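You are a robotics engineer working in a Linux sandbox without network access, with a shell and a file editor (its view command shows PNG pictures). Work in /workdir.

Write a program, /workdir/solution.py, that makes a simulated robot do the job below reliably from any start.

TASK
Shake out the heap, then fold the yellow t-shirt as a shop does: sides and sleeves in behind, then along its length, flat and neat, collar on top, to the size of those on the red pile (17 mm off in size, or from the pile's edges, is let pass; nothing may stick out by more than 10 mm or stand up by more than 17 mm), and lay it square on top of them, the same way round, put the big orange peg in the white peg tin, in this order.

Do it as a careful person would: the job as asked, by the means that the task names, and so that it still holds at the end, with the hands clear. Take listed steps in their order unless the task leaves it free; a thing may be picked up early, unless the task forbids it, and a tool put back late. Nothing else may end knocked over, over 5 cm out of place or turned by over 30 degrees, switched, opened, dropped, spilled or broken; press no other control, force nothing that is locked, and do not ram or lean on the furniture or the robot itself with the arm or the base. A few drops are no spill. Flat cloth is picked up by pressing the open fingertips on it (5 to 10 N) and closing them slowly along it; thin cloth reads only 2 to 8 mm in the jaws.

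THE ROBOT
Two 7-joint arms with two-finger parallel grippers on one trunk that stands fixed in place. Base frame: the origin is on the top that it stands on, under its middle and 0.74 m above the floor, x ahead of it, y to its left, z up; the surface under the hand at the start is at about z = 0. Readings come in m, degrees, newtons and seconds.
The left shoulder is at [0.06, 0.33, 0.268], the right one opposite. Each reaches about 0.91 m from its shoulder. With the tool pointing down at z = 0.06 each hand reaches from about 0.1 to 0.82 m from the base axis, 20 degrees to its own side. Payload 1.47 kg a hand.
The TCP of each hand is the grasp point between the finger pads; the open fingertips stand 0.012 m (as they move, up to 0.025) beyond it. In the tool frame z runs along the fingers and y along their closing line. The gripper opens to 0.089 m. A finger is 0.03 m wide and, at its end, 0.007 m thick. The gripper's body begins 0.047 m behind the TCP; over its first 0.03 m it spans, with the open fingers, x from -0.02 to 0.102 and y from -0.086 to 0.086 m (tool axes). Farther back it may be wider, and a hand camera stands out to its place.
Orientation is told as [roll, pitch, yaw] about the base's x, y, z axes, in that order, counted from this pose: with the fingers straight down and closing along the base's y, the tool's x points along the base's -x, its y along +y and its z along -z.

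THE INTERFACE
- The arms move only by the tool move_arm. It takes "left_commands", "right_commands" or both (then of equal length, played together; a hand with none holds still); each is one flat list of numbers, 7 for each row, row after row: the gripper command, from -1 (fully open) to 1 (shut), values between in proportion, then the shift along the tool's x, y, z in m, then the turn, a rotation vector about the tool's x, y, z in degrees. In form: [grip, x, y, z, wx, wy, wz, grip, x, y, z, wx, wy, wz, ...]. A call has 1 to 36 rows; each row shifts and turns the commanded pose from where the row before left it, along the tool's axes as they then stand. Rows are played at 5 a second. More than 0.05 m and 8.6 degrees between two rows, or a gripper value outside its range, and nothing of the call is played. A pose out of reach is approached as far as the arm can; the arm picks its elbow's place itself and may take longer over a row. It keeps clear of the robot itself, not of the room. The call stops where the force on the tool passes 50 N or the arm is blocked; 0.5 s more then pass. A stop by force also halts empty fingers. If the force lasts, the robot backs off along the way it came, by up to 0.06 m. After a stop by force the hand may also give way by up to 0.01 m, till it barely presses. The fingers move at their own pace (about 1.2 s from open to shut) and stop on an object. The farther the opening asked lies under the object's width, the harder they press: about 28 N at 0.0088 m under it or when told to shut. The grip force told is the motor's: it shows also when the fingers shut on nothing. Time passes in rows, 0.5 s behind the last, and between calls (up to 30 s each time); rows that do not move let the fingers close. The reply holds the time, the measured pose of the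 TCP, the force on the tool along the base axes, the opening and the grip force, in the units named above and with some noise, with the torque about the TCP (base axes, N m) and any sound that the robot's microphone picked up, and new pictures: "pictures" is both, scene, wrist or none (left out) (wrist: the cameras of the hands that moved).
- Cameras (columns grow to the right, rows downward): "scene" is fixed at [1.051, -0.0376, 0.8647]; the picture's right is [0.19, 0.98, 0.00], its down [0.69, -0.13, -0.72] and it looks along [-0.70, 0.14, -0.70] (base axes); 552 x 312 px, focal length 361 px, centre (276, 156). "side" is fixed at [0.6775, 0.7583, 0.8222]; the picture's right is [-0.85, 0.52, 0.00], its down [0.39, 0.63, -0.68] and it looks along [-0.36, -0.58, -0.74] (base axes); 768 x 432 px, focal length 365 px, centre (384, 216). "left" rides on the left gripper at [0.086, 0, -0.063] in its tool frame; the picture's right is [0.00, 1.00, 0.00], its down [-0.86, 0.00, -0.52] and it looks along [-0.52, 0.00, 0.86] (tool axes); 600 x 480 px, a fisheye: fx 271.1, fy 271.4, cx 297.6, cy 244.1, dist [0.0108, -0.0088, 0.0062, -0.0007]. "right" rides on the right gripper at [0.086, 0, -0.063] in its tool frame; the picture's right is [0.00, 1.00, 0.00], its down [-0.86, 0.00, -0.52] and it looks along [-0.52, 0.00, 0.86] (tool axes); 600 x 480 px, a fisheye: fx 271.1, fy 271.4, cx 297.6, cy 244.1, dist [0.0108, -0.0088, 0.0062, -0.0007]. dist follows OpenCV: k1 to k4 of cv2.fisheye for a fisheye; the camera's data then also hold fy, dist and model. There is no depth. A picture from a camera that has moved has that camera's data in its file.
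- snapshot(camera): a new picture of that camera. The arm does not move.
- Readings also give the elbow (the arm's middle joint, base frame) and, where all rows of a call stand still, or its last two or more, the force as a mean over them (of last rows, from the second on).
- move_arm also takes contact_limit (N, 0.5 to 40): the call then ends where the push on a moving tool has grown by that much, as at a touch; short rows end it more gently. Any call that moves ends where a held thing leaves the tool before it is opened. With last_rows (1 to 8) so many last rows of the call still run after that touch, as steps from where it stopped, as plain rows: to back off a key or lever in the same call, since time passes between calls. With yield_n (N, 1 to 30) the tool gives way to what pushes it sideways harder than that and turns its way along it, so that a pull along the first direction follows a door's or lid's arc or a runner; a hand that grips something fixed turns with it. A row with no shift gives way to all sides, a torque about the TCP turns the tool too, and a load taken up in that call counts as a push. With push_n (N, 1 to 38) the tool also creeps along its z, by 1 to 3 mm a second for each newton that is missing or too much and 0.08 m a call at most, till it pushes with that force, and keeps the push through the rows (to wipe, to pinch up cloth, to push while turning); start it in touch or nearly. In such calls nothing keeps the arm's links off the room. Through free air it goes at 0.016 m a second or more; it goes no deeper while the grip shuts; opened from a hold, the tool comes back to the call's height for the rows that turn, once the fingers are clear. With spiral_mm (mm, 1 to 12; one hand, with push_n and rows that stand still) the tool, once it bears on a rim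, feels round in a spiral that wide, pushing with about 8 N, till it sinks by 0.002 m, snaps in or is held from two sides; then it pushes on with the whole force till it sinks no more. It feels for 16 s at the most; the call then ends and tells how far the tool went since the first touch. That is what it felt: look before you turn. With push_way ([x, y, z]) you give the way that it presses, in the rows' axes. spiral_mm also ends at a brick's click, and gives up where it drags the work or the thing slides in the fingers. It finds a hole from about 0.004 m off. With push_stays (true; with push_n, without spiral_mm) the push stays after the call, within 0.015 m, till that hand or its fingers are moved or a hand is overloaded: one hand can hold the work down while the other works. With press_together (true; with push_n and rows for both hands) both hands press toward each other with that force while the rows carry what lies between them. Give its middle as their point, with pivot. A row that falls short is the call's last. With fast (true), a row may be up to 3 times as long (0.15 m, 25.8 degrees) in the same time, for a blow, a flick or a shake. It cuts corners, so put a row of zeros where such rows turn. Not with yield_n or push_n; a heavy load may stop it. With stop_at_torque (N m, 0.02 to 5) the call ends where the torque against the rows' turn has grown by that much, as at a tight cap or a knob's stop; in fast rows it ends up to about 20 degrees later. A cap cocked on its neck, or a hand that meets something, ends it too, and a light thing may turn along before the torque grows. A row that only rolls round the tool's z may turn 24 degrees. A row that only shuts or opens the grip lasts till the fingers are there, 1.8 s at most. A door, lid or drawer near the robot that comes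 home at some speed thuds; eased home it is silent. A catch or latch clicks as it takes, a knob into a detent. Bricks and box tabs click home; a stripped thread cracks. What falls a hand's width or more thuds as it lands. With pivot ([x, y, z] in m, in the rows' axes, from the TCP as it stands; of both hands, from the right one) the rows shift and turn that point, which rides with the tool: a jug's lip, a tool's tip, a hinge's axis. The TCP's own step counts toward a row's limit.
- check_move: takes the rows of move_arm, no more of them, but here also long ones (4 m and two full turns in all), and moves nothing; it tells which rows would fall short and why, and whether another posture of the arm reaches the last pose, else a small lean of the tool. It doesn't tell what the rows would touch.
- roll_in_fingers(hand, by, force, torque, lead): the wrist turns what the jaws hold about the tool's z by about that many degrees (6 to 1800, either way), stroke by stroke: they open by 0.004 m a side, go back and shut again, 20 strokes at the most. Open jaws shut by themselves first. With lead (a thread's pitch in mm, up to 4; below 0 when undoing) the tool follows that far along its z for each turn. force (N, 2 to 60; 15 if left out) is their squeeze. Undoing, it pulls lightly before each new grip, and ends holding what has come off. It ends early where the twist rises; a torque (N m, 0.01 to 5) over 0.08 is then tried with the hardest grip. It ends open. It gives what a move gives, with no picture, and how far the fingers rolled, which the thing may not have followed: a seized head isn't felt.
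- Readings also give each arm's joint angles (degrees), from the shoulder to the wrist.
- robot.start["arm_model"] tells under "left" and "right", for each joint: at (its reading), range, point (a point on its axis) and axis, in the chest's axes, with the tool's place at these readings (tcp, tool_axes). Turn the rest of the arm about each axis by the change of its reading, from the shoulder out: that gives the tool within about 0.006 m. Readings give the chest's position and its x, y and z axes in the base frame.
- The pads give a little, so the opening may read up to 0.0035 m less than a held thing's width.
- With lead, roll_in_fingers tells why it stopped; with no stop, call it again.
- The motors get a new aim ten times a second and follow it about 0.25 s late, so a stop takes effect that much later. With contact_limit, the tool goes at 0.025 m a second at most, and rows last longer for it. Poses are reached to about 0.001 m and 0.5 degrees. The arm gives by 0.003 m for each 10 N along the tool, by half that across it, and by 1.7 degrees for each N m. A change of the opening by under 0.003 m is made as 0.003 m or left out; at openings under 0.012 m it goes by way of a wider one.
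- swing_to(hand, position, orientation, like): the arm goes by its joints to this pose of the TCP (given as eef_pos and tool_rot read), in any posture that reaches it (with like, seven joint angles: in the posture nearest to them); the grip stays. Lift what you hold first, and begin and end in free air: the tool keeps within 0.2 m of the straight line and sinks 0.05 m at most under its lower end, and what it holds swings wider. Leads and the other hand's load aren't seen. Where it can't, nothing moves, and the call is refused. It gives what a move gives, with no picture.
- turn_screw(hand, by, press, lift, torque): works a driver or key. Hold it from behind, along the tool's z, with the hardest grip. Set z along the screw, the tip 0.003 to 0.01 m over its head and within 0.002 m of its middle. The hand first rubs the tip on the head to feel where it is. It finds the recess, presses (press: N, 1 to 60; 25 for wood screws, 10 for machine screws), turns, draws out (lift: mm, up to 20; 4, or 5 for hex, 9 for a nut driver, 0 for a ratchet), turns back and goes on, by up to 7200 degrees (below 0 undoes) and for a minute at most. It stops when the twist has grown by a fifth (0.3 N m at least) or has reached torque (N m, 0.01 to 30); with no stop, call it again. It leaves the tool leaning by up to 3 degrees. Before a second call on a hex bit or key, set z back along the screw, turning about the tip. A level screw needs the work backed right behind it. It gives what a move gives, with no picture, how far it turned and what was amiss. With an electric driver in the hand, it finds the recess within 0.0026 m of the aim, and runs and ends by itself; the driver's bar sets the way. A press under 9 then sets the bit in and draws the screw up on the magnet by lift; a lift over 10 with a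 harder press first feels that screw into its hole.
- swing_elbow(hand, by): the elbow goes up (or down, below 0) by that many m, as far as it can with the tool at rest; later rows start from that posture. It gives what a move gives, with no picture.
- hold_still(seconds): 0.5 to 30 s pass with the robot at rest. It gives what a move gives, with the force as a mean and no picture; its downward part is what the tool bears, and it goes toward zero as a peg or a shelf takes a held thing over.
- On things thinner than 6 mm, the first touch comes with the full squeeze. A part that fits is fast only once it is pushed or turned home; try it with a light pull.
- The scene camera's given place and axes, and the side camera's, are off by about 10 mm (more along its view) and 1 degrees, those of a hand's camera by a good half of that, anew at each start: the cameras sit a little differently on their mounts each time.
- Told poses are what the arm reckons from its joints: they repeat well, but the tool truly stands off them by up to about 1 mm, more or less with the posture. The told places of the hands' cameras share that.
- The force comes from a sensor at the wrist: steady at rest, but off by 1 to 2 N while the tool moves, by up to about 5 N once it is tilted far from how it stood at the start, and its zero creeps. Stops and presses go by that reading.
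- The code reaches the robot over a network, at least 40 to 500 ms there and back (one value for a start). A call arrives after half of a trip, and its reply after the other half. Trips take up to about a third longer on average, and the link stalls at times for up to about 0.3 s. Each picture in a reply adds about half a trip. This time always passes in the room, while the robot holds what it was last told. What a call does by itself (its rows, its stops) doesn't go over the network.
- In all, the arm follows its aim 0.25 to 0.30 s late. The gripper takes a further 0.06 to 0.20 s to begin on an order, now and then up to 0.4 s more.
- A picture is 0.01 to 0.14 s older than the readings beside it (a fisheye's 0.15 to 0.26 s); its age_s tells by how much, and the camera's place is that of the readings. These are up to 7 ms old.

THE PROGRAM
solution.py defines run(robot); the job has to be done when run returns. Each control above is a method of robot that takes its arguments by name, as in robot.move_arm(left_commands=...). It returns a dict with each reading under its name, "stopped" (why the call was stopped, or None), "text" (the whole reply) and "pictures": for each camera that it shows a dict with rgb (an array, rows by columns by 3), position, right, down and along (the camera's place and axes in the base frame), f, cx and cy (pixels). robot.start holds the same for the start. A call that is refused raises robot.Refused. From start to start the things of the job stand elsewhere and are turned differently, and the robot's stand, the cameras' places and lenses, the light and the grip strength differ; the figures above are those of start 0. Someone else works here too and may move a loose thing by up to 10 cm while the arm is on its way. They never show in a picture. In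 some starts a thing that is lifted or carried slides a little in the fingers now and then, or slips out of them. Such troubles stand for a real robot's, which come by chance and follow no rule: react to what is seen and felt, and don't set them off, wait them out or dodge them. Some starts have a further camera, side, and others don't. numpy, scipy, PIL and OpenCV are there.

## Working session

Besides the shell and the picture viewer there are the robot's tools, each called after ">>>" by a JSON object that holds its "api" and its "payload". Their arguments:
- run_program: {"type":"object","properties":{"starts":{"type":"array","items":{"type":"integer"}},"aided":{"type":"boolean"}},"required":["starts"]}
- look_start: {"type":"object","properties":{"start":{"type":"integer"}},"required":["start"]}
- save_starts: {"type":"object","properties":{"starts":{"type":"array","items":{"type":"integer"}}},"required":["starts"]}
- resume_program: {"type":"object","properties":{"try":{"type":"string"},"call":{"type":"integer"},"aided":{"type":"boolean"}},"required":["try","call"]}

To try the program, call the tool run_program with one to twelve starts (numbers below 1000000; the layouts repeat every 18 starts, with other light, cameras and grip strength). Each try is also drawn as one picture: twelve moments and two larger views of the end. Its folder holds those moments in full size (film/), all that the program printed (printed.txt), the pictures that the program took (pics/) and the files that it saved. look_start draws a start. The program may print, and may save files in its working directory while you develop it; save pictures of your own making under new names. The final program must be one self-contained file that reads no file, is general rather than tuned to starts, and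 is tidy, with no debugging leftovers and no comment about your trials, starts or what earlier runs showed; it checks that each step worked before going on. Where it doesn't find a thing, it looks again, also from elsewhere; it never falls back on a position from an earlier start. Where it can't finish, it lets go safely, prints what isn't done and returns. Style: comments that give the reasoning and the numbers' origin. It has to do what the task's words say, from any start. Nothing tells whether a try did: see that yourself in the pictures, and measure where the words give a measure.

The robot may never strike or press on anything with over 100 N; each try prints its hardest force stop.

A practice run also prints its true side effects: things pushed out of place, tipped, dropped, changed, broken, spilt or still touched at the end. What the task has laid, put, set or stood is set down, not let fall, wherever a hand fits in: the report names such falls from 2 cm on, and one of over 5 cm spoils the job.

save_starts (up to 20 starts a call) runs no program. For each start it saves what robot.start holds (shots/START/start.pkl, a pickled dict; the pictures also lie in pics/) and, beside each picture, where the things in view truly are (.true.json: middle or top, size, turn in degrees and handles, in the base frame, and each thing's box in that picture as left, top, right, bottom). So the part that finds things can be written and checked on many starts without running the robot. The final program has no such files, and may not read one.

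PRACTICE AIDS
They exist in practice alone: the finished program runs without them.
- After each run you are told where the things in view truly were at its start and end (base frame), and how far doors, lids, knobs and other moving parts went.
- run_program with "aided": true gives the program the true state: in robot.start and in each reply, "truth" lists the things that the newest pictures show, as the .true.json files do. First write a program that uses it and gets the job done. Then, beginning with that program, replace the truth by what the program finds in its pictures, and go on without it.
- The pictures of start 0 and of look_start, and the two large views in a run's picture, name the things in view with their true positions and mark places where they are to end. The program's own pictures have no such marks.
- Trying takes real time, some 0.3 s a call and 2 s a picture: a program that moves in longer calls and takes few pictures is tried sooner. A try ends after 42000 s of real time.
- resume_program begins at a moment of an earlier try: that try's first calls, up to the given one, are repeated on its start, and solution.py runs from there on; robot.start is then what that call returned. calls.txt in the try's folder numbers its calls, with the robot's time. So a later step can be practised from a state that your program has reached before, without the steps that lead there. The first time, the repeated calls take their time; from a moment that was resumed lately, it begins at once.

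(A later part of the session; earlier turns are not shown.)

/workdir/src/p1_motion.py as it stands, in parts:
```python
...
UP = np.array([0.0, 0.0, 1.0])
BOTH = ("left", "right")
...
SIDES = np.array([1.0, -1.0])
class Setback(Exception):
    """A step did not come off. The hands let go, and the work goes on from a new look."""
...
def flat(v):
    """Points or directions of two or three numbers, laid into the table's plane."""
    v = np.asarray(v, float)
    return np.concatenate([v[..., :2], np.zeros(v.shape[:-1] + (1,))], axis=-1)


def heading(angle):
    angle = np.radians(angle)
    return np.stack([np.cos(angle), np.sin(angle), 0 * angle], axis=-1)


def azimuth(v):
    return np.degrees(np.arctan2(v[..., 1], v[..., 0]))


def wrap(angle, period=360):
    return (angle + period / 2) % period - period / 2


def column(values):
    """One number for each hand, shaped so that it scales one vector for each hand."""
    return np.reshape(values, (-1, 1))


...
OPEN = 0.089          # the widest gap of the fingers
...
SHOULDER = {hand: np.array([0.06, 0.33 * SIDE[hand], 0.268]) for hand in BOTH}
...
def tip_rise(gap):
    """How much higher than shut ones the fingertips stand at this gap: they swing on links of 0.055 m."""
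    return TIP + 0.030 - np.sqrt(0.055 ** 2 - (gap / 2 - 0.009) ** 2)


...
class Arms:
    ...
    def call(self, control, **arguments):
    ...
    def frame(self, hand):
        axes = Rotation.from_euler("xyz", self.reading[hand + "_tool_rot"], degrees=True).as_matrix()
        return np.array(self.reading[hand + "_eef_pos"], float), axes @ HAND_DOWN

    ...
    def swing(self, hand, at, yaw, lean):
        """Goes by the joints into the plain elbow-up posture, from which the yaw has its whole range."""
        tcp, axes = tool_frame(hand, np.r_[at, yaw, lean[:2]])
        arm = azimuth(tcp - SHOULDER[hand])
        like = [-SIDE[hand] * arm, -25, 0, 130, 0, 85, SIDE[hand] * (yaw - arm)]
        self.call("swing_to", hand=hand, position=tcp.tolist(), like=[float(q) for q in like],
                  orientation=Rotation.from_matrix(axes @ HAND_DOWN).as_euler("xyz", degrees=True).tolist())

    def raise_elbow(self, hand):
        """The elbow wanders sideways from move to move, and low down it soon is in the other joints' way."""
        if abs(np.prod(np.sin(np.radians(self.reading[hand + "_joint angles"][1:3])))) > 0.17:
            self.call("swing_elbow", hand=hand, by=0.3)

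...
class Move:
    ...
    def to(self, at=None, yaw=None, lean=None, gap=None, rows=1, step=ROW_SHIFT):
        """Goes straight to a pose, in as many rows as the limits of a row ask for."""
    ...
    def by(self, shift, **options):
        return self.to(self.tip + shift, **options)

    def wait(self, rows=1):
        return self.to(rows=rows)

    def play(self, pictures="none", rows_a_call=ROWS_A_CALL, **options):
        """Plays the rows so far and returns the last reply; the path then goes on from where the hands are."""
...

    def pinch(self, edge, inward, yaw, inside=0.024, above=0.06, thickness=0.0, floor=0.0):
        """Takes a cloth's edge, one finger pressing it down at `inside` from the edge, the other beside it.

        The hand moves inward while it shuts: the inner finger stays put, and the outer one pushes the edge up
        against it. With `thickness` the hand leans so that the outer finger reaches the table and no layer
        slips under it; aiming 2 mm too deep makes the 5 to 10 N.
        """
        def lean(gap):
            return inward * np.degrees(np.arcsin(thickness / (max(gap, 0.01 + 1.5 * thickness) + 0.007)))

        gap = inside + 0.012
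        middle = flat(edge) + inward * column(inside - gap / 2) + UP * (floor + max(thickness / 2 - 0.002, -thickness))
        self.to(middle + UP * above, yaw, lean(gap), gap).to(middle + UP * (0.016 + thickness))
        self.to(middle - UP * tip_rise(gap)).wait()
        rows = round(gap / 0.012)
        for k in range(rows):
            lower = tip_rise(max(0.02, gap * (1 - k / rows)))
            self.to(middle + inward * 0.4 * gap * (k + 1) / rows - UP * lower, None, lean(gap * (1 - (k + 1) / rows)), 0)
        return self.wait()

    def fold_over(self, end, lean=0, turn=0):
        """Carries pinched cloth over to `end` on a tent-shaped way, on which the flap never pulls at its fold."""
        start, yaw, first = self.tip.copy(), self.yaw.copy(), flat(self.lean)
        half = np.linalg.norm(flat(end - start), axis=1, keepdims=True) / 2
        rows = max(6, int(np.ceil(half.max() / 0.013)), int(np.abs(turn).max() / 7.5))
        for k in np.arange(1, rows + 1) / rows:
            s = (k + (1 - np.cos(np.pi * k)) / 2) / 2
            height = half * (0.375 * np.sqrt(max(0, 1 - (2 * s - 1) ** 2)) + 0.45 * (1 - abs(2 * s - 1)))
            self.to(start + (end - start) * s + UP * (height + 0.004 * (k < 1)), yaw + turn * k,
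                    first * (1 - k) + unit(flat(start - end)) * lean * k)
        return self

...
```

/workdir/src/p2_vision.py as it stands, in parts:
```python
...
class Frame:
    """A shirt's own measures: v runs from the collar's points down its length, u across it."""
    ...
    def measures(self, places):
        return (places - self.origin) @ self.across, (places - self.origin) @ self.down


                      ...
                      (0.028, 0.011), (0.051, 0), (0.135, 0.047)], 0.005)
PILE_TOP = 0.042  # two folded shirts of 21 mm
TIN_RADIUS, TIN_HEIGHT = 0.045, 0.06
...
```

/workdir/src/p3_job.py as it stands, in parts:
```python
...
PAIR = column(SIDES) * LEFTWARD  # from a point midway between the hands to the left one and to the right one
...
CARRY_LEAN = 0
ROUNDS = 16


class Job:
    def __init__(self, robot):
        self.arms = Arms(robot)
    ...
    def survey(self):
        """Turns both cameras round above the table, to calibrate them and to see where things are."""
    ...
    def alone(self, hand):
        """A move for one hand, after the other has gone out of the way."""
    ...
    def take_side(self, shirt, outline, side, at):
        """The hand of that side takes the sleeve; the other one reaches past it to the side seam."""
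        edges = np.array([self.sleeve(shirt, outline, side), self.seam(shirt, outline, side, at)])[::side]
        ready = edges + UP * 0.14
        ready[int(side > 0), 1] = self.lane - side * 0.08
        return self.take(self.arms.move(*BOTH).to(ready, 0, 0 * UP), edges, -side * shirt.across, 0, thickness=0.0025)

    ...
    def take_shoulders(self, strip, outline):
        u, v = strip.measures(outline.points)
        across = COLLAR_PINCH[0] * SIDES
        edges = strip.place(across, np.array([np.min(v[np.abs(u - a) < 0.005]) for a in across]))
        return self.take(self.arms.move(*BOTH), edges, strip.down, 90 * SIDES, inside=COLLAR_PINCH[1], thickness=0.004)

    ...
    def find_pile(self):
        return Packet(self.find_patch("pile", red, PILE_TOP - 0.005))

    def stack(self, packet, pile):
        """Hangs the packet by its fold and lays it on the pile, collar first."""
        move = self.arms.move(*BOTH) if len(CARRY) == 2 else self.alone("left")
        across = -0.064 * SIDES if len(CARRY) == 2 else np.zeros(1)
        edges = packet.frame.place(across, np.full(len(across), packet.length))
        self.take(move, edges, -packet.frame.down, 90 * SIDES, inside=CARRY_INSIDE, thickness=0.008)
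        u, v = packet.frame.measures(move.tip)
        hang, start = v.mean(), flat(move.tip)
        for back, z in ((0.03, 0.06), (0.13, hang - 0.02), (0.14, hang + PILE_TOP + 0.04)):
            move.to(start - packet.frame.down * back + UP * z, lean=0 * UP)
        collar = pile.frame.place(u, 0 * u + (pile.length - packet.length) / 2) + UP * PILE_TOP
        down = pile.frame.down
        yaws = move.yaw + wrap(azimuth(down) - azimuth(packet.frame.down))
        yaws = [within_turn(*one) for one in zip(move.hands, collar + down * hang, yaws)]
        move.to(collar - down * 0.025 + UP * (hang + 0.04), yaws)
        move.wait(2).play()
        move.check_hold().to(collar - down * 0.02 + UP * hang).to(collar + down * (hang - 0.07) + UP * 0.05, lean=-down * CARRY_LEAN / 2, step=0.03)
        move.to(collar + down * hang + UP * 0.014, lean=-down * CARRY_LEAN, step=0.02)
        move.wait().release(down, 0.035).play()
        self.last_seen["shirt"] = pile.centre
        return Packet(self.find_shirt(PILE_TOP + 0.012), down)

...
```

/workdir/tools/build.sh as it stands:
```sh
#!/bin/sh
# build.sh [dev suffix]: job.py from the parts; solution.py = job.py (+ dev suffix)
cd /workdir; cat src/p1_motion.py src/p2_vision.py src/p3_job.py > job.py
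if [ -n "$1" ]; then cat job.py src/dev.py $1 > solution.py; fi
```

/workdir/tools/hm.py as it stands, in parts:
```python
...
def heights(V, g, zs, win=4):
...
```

```bash
cd /workdir; for s in 7 1 17; do echo == $s; tail -12 runs/018_start$s/printed.txt | cut -c1-260; done; grep -n "take_shoulders\|#.*take" -A3 runs/017_start17/log.txt | tail -24 | cut -c1-220
```

```text
== 7
0.21 0.0 90 0 stopped in row 12 (right hand): the forc
0.21 0.0 65 0 stopped in row 12 (left hand): the force
0.21 0.0 65 -0.003 stopped in row 11 (left hand): the force
0.17 0.05 65 -0.003 stopped in row 11 (right hand): the forc
0.21 0.13 65 -0.003 stopped in row 13 (right hand): the forc
0.21 0.0 90 -0.003 stopped in row 10 (right hand): the forc
real 134 calls 20
== 1
0.21 0.0 90 0 stopped in row 12 (right hand): the forc
0.21 0.0 65 0 stopped in row 12 (right hand): the forc
0.21 0.0 65 -0.003 stopped in row 10 (right hand): the forc
0.17 0.05 65 -0.003 stopped in row 11 (right hand): the forc
0.21 0.13 65 -0.003 stopped in row 12 (right hand): the forc
0.21 0.0 90 -0.003 stopped in row 10 (right hand): the forc
real 134 calls 20
== 17
0.21 0.0 90 0 stopped in row 1 (left hand): the force 
0.21 0.0 65 0 stopped in row 1 (right hand): the force
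hort of its place")
<run_path>.Setback: stopped in row 1 (left hand): the force on the tool passed its limit at 50 N (the readings are from after the stop); the commanded pose is now the measured one

real 55 calls 16
170-      r [0.205 0.079 0.019] yaw -88 lean [5. 0.] F [-0.3, 0.2, 0.3] o 0.042 q [48, 13, 23, 138, -19, 30, 175]
171-      Y corners [[0.626, 0.056, 0.003], [0.627, 0.219, 0.008], [0.22, 0.231, 0.007], [0.205, 0.056, 0.004]] own [[0.619, 0.174, 0.016], [0.612, 0.117, 0.019], [0.318, 0.09, 0.02], [0.294, 0.168, 0.03]] neck [0.203, 0
172:#55 move_ take_shoulders/take t=145.5 (+2.9) real 70 
173-      l [0.235 0.204 0.007] yaw 88 lean [3. 5.] F [0.0, -0.3, 2.6] o 0.0036 q [21, -26, 28, 179, 14, 26, 122]
174-      r [0.221 0.078 0.006] yaw -88 lean [10.  0.] F [0.4, 0.9, 1.4] o 0.0033 q [83, 14, -12, 138, -16, 25, 174]
175-      Y corners [[0.624, 0.053, 0.003], [0.627, 0.219, 0.009], [0.23, 0.225, 0.012], [0.217, 0.052, 0.008]] own [[0.619, 0.173, 0.016], [0.612, 0.115, 0.019], [0.314, 0.09, 0.019], [0.292, 0.167, 0.03]] neck [0.22, 0
--
193:#60 move_ stack/take t=162.4 (+3.5) real 59 
194-      l [0.472 0.136 0.008] yaw 89 lean [16. -0.] F [0.2, 0.6, 0.9] o 0.0063 q [19, 13, 4, 143, -39, 11, 150]
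195-      Y corners [[0.444, 0.054, 0.021], [0.644, 0.042, 0.016], [0.628, 0.227, 0.009], [0.442, 0.212, 0.013]] own [[0.619, 0.175, 0.011], [0.609, 0.114, 0.015], [0.528, 0.075, 0.009], [0.48, 0.215, 0.009]] neck [0.65,
196-#61 move_ rest/stack t=166.2 (+3.8) real 88 
--
263:#81 move_ put_peg_away/take_peg t=208.3 (+3.1) real 8 
264-      r [ 0.26  -0.138  0.111] yaw -12 lean [-0. -0.] F [-0.4, 0.2, 0.0] o 0.0453 q [32, -32, 13, 162, 9, 50, 49]
265-      Y corners [[0.239, 0.504, 0.053], [0.427, 0.597, 0.048], [0.36, 0.741, 0.062], [0.198, 0.628, 0.059]] own [[0.368, 0.708, 0.043], [0.34, 0.652, 0.055], [0.312, 0.582, 0.051], [0.307, 0.724, 0.047]] neck [0.392,
266-   KEEP 12 ['find_peg'] (array([ 0.256, -0.135]), np.float64(0.0009))
267:#82 move_ put_peg_away/take_peg t=209.5 (+1.2) real 3 
268-      r [ 0.256 -0.134  0.035] yaw -8 lean [-0. -0.] F [-0.5, 0.1, 0.3] o 0.0453 q [32, -18, 15, 167, 9, 31, 46]
269:#83 move_ put_peg_away/take_peg t=211.4 (+1.9) real 4 
270-      r [ 0.258 -0.134  0.003] yaw -8 lean [-0. -0.] F [-0.5, 0.0, 0.0] o 0.0453 q [30, -9, 17, 168, 7, 22, 48]
271:#84 move_ put_peg_away/take_peg t=214.0 (+2.6) real 7 
272-      r [ 0.258 -0.134  0.123] yaw -8 lean [0. 0.] F [-0.4, -0.2, -0.4] o 0.0156 q [34, -34, 11, 161, 8, 53, 46]
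273-#85 move_ search/views_of t=217.2 (+3.2) real 11 
274-      r [ 0.316 -0.282  0.26 ] yaw -90 lean [  0. -22.] F [0.3, -1.0, -1.3] o 0.0156 q [0, -40, 23, 141, -6, 83, 108]
```

```bash
cd /workdir; python3 - <<'E'
import re
p='src/p1_motion.py'; s=open(p).read()
a=s.index("    def pinch("); b=s.index("    def fold_over(")
s=s[:a]+'''    def pinch(self, edge, inward, yaw, inside=0.024, above=0.06, heights=(0.0, 0.0)):
        """Takes a cloth's edge, one finger pressing it down at `inside` from the edge, the other beside it.

        The hand moves inward while it shuts: the inner finger stays put, and the outer one pushes the edge up
        against it. `heights` are the aims of the outer and the inner fingertip. The outer one has to skim the
        table, so that no layer slips under it, but pressed onto the bare wood it would jam as it slides.
        """
        rise = heights[1] - heights[0]

        def lean(gap):
            return inward * np.degrees(np.arcsin(rise / (max(gap, 0.01 + 1.5 * rise) + 0.007)))

        gap = inside + 0.012
        middle = flat(edge) + inward * column(inside - gap / 2) + UP * np.mean(heights)
        self.to(middle + UP * above, yaw, lean(gap), gap).to(middle + UP * (0.016 + rise))
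        self.to(middle - UP * tip_rise(gap)).wait()
        rows = round(gap / 0.012)
        for k in range(rows):
            lower = tip_rise(max(0.02, gap * (1 - k / rows)))
            self.to(middle + inward * 0.4 * gap * (k + 1) / rows - UP * lower, None, lean(gap * (1 - (k + 1) / rows)), 0)
        return self.wait()

'''+s[b:]
open(p,'w').write(s)
p='src/p3_job.py'; s=open(p).read()
s=s.replace("0, thickness=0.0025)","0, heights=SIDE_HEIGHTS)").replace("thickness=0.0025)","heights=SIDE_HEIGHTS)")
s=s.replace("thickness=0.004)","heights=COLLAR_HEIGHTS)").replace("thickness=0.008)","heights=FOLD_HEIGHTS)")
s=s.replace("ROUNDS = 16\n","ROUNDS = 16\nSIDE_HEIGHTS = (-0.001, 0.001)\nCOLLAR_HEIGHTS = (0.0005, 0.003)\nFOLD_HEIGHTS = (0.0005, 0.007)\n")
s=s.replace('''    def stack(self, packet, pile):''','''    def push(self, pile, lengthwise, along, aside=0.0, turn=0.0):
        """Pushes the pile like a cart, low down and with the two open fingers against one of its sides.

        They stand 0.096 m apart, which steers it while it goes no more than 14 degrees askew, on bends of 0.3 m.
        """
        way, other, half = ((pile.down, pile.across, PILE_SIZE[1] / 2) if lengthwise else
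                            (pile.across, pile.down, PILE_SIZE[0] / 2))
        way, along = way * np.sign(along), abs(along)
        aside = np.clip(aside, -along / 4, along / 4) * np.sign(np.cross(way, other)[2])
        turn = np.clip(turn, -np.degrees(along / 0.3), np.degrees(along / 0.3))
        # Leaning keeps the fingers off the shirts above the lowest one; their front edge is 0.015 m ahead.
        back, low = half + 0.0145, UP * (0.008 - tip_rise(OPEN))
        ready = pile.origin - way * (back + 0.025)
        arm = azimuth(ready - SHOULDER["left"])
        yaw = arm + wrap(azimuth(-way) - arm)
        move = self.alone("left")
        move.to(ready + UP * 0.12, yaw, 15 * way, OPEN).to(ready + UP * 0.06).play()
        if move.to(ready + low).play(contact_limit=6)["stopped"]:
            move.by(UP * 0.1).play()
            return
        centre, rows = pile.origin, int(np.ceil(along / 0.02))
        move.to(centre - way * back + low, step=0.013)
        for k in np.arange(1, rows + 1) / rows:
            course = heading(azimuth(way) + turn * (k - 0.5 / rows))
            centre = centre + (course * along + np.cross(UP, course) * aside) / rows
            ahead = heading(azimuth(way) + turn * k)
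            move.to(centre - ahead * back + low, yaw + turn * k, 15 * ahead)
        move.wait().by(-ahead * 0.02).by(UP * 0.12).play()
        self.last_seen["pile"] = self.last_seen["stack"] = centre

    def move_pile(self, find, goal, tolerance):
        """Pushes the pile to a place and a direction, with a new look by `find` after each push.

        Lengthwise pushes are made at the outer end of the way, where the arm's own foot leaves room for them.
        """
        for _ in range(6):
            pile = find()
            turn = wrap(azimuth(goal.down) - azimuth(pile.down))
            u, v = Frame(pile.origin, pile.down + goal.down).measures(goal.origin)
            if max(abs(u), abs(v)) < tolerance:
                return
            if abs(v) > abs(u):
                self.push(pile, True, v, u, turn)
            elif goal.origin[1] < pile.origin[1] and abs(v) > abs(u) / 4 + tolerance:
                self.push(pile, True, v)
            else:
                self.push(pile, False, u, v, turn)
        raise Setback("the pile does not go where it is pushed")

    def stack(self, packet, pile):''')
open(p,'w').write(s)
p='src/p2_vision.py'; s=open(p).read()
s=s.replace("PILE_TOP = 0.042 ","PILE_SIZE = (0.189, 0.229)\nPILE_TOP = 0.042 ")
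open(p,'w').write(s)
E
cat > exp/e019.py <<'E'
def truth(j):
    T = j.arms.call('snapshot', camera='left').get('truth', [])
    if isinstance(T, dict): T = T.get('things', T)
    return ' / '.join('%.3f %.3f %.0f' % (*t['centre'][:2], t['yaw'] + 90) for t in T if 'red' in t['name'])
def main(robot):
    j = Job(robot); a = j.arms
    if START in (5, 8, 9):
        for k in (1, 0): a.swing(BOTH[k], np.array([0.36, 0.28 * SIDES[k], 0.275]), 90 * SIDES[k], 0 * UP)
        def trial(tag, lane, edges, inward, yaw, H, inside):
            out = []
            for h in H:
                a.move(*BOTH).to(np.array([0.41, lane, 0.26]) + 0.11 * PAIR, 90 * SIDES, 0 * UP, OPEN).play()
                for hand in BOTH: a.raise_elbow(hand)
                m = a.move(*BOTH).to(edges + UP * 0.14, yaw)
                try: m.pinch(edges, inward, yaw, inside=inside, heights=h).play(); out.append('%g:%s' % (h[0] * 1000, [round(a.reading[x + '_ft_force'][2]) for x in BOTH]))
                except Setback as e: out.append('%g:%s' % (h[0] * 1000, str(e)[11:24])); a.move(*BOTH).by(UP * 0.1).play(); break
                a.move(*BOTH).by(UP * 0.1).play()
            print(tag, lane, *out, file=sys.stderr)
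        hs = (0.001, 0.0005, 0, -0.0005, -0.001, -0.002)
        for lane in (0, -0.14):
            if START == 5:
                for yaw in (90, 70):
                    trial('collar%d' % yaw, lane, np.array([0.21, lane, 0]) + 0.066 * PAIR, heading((yaw - 90) * SIDES), yaw * SIDES, [(h, h + 0.0025) for h in hs], 0.03)
            if START == 8:
                trial('fold', lane, np.array([0.41, lane, 0]) + 0.066 * PAIR, heading(0 * SIDES), 90 * SIDES, [(h, h + 0.0065) for h in hs], 0.028)
                trial('level', lane, np.array([0.21, lane, 0]) + 0.066 * PAIR, heading(0 * SIDES), 90 * SIDES, [(h, h) for h in hs], 0.03)
            if START == 9:
                trial('sideL', lane, np.array([[0.25, lane + 0.2, 0], [0.45, lane + 0.1, 0]]), heading(-90 + 0 * SIDES), 0 * SIDES, [(h, h + 0.0025) for h in hs[2:]], 0.024)
                trial('sideR', lane + 0.13, np.array([[0.55, lane + 0.13 - 0.16, 0], [0.33, lane + 0.13 - 0.23, 0]]), heading(90 + 0 * SIDES), 0 * SIDES, [(h, h + 0.0025) for h in hs[2:]], 0.024)
        return
    j.survey()
    def find():
        p = j.find_pile(); print('%.3f %.3f %.1f' % (*p.centre[:2], azimuth(-p.frame.down)), '|', truth(j), file=sys.stderr); return Frame(p.centre, p.frame.down)
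    home = find()
    j.move_pile(find, Frame([0.36, max(0.25, j.lane + 0.215)], heading(180)), 0.025)
    j.move_pile(find, home, 0.006)
E
sh tools/build.sh exp/e019.py; python3 -c "import ast;ast.parse(open('solution.py').read())"
```

```text
(no output)
```

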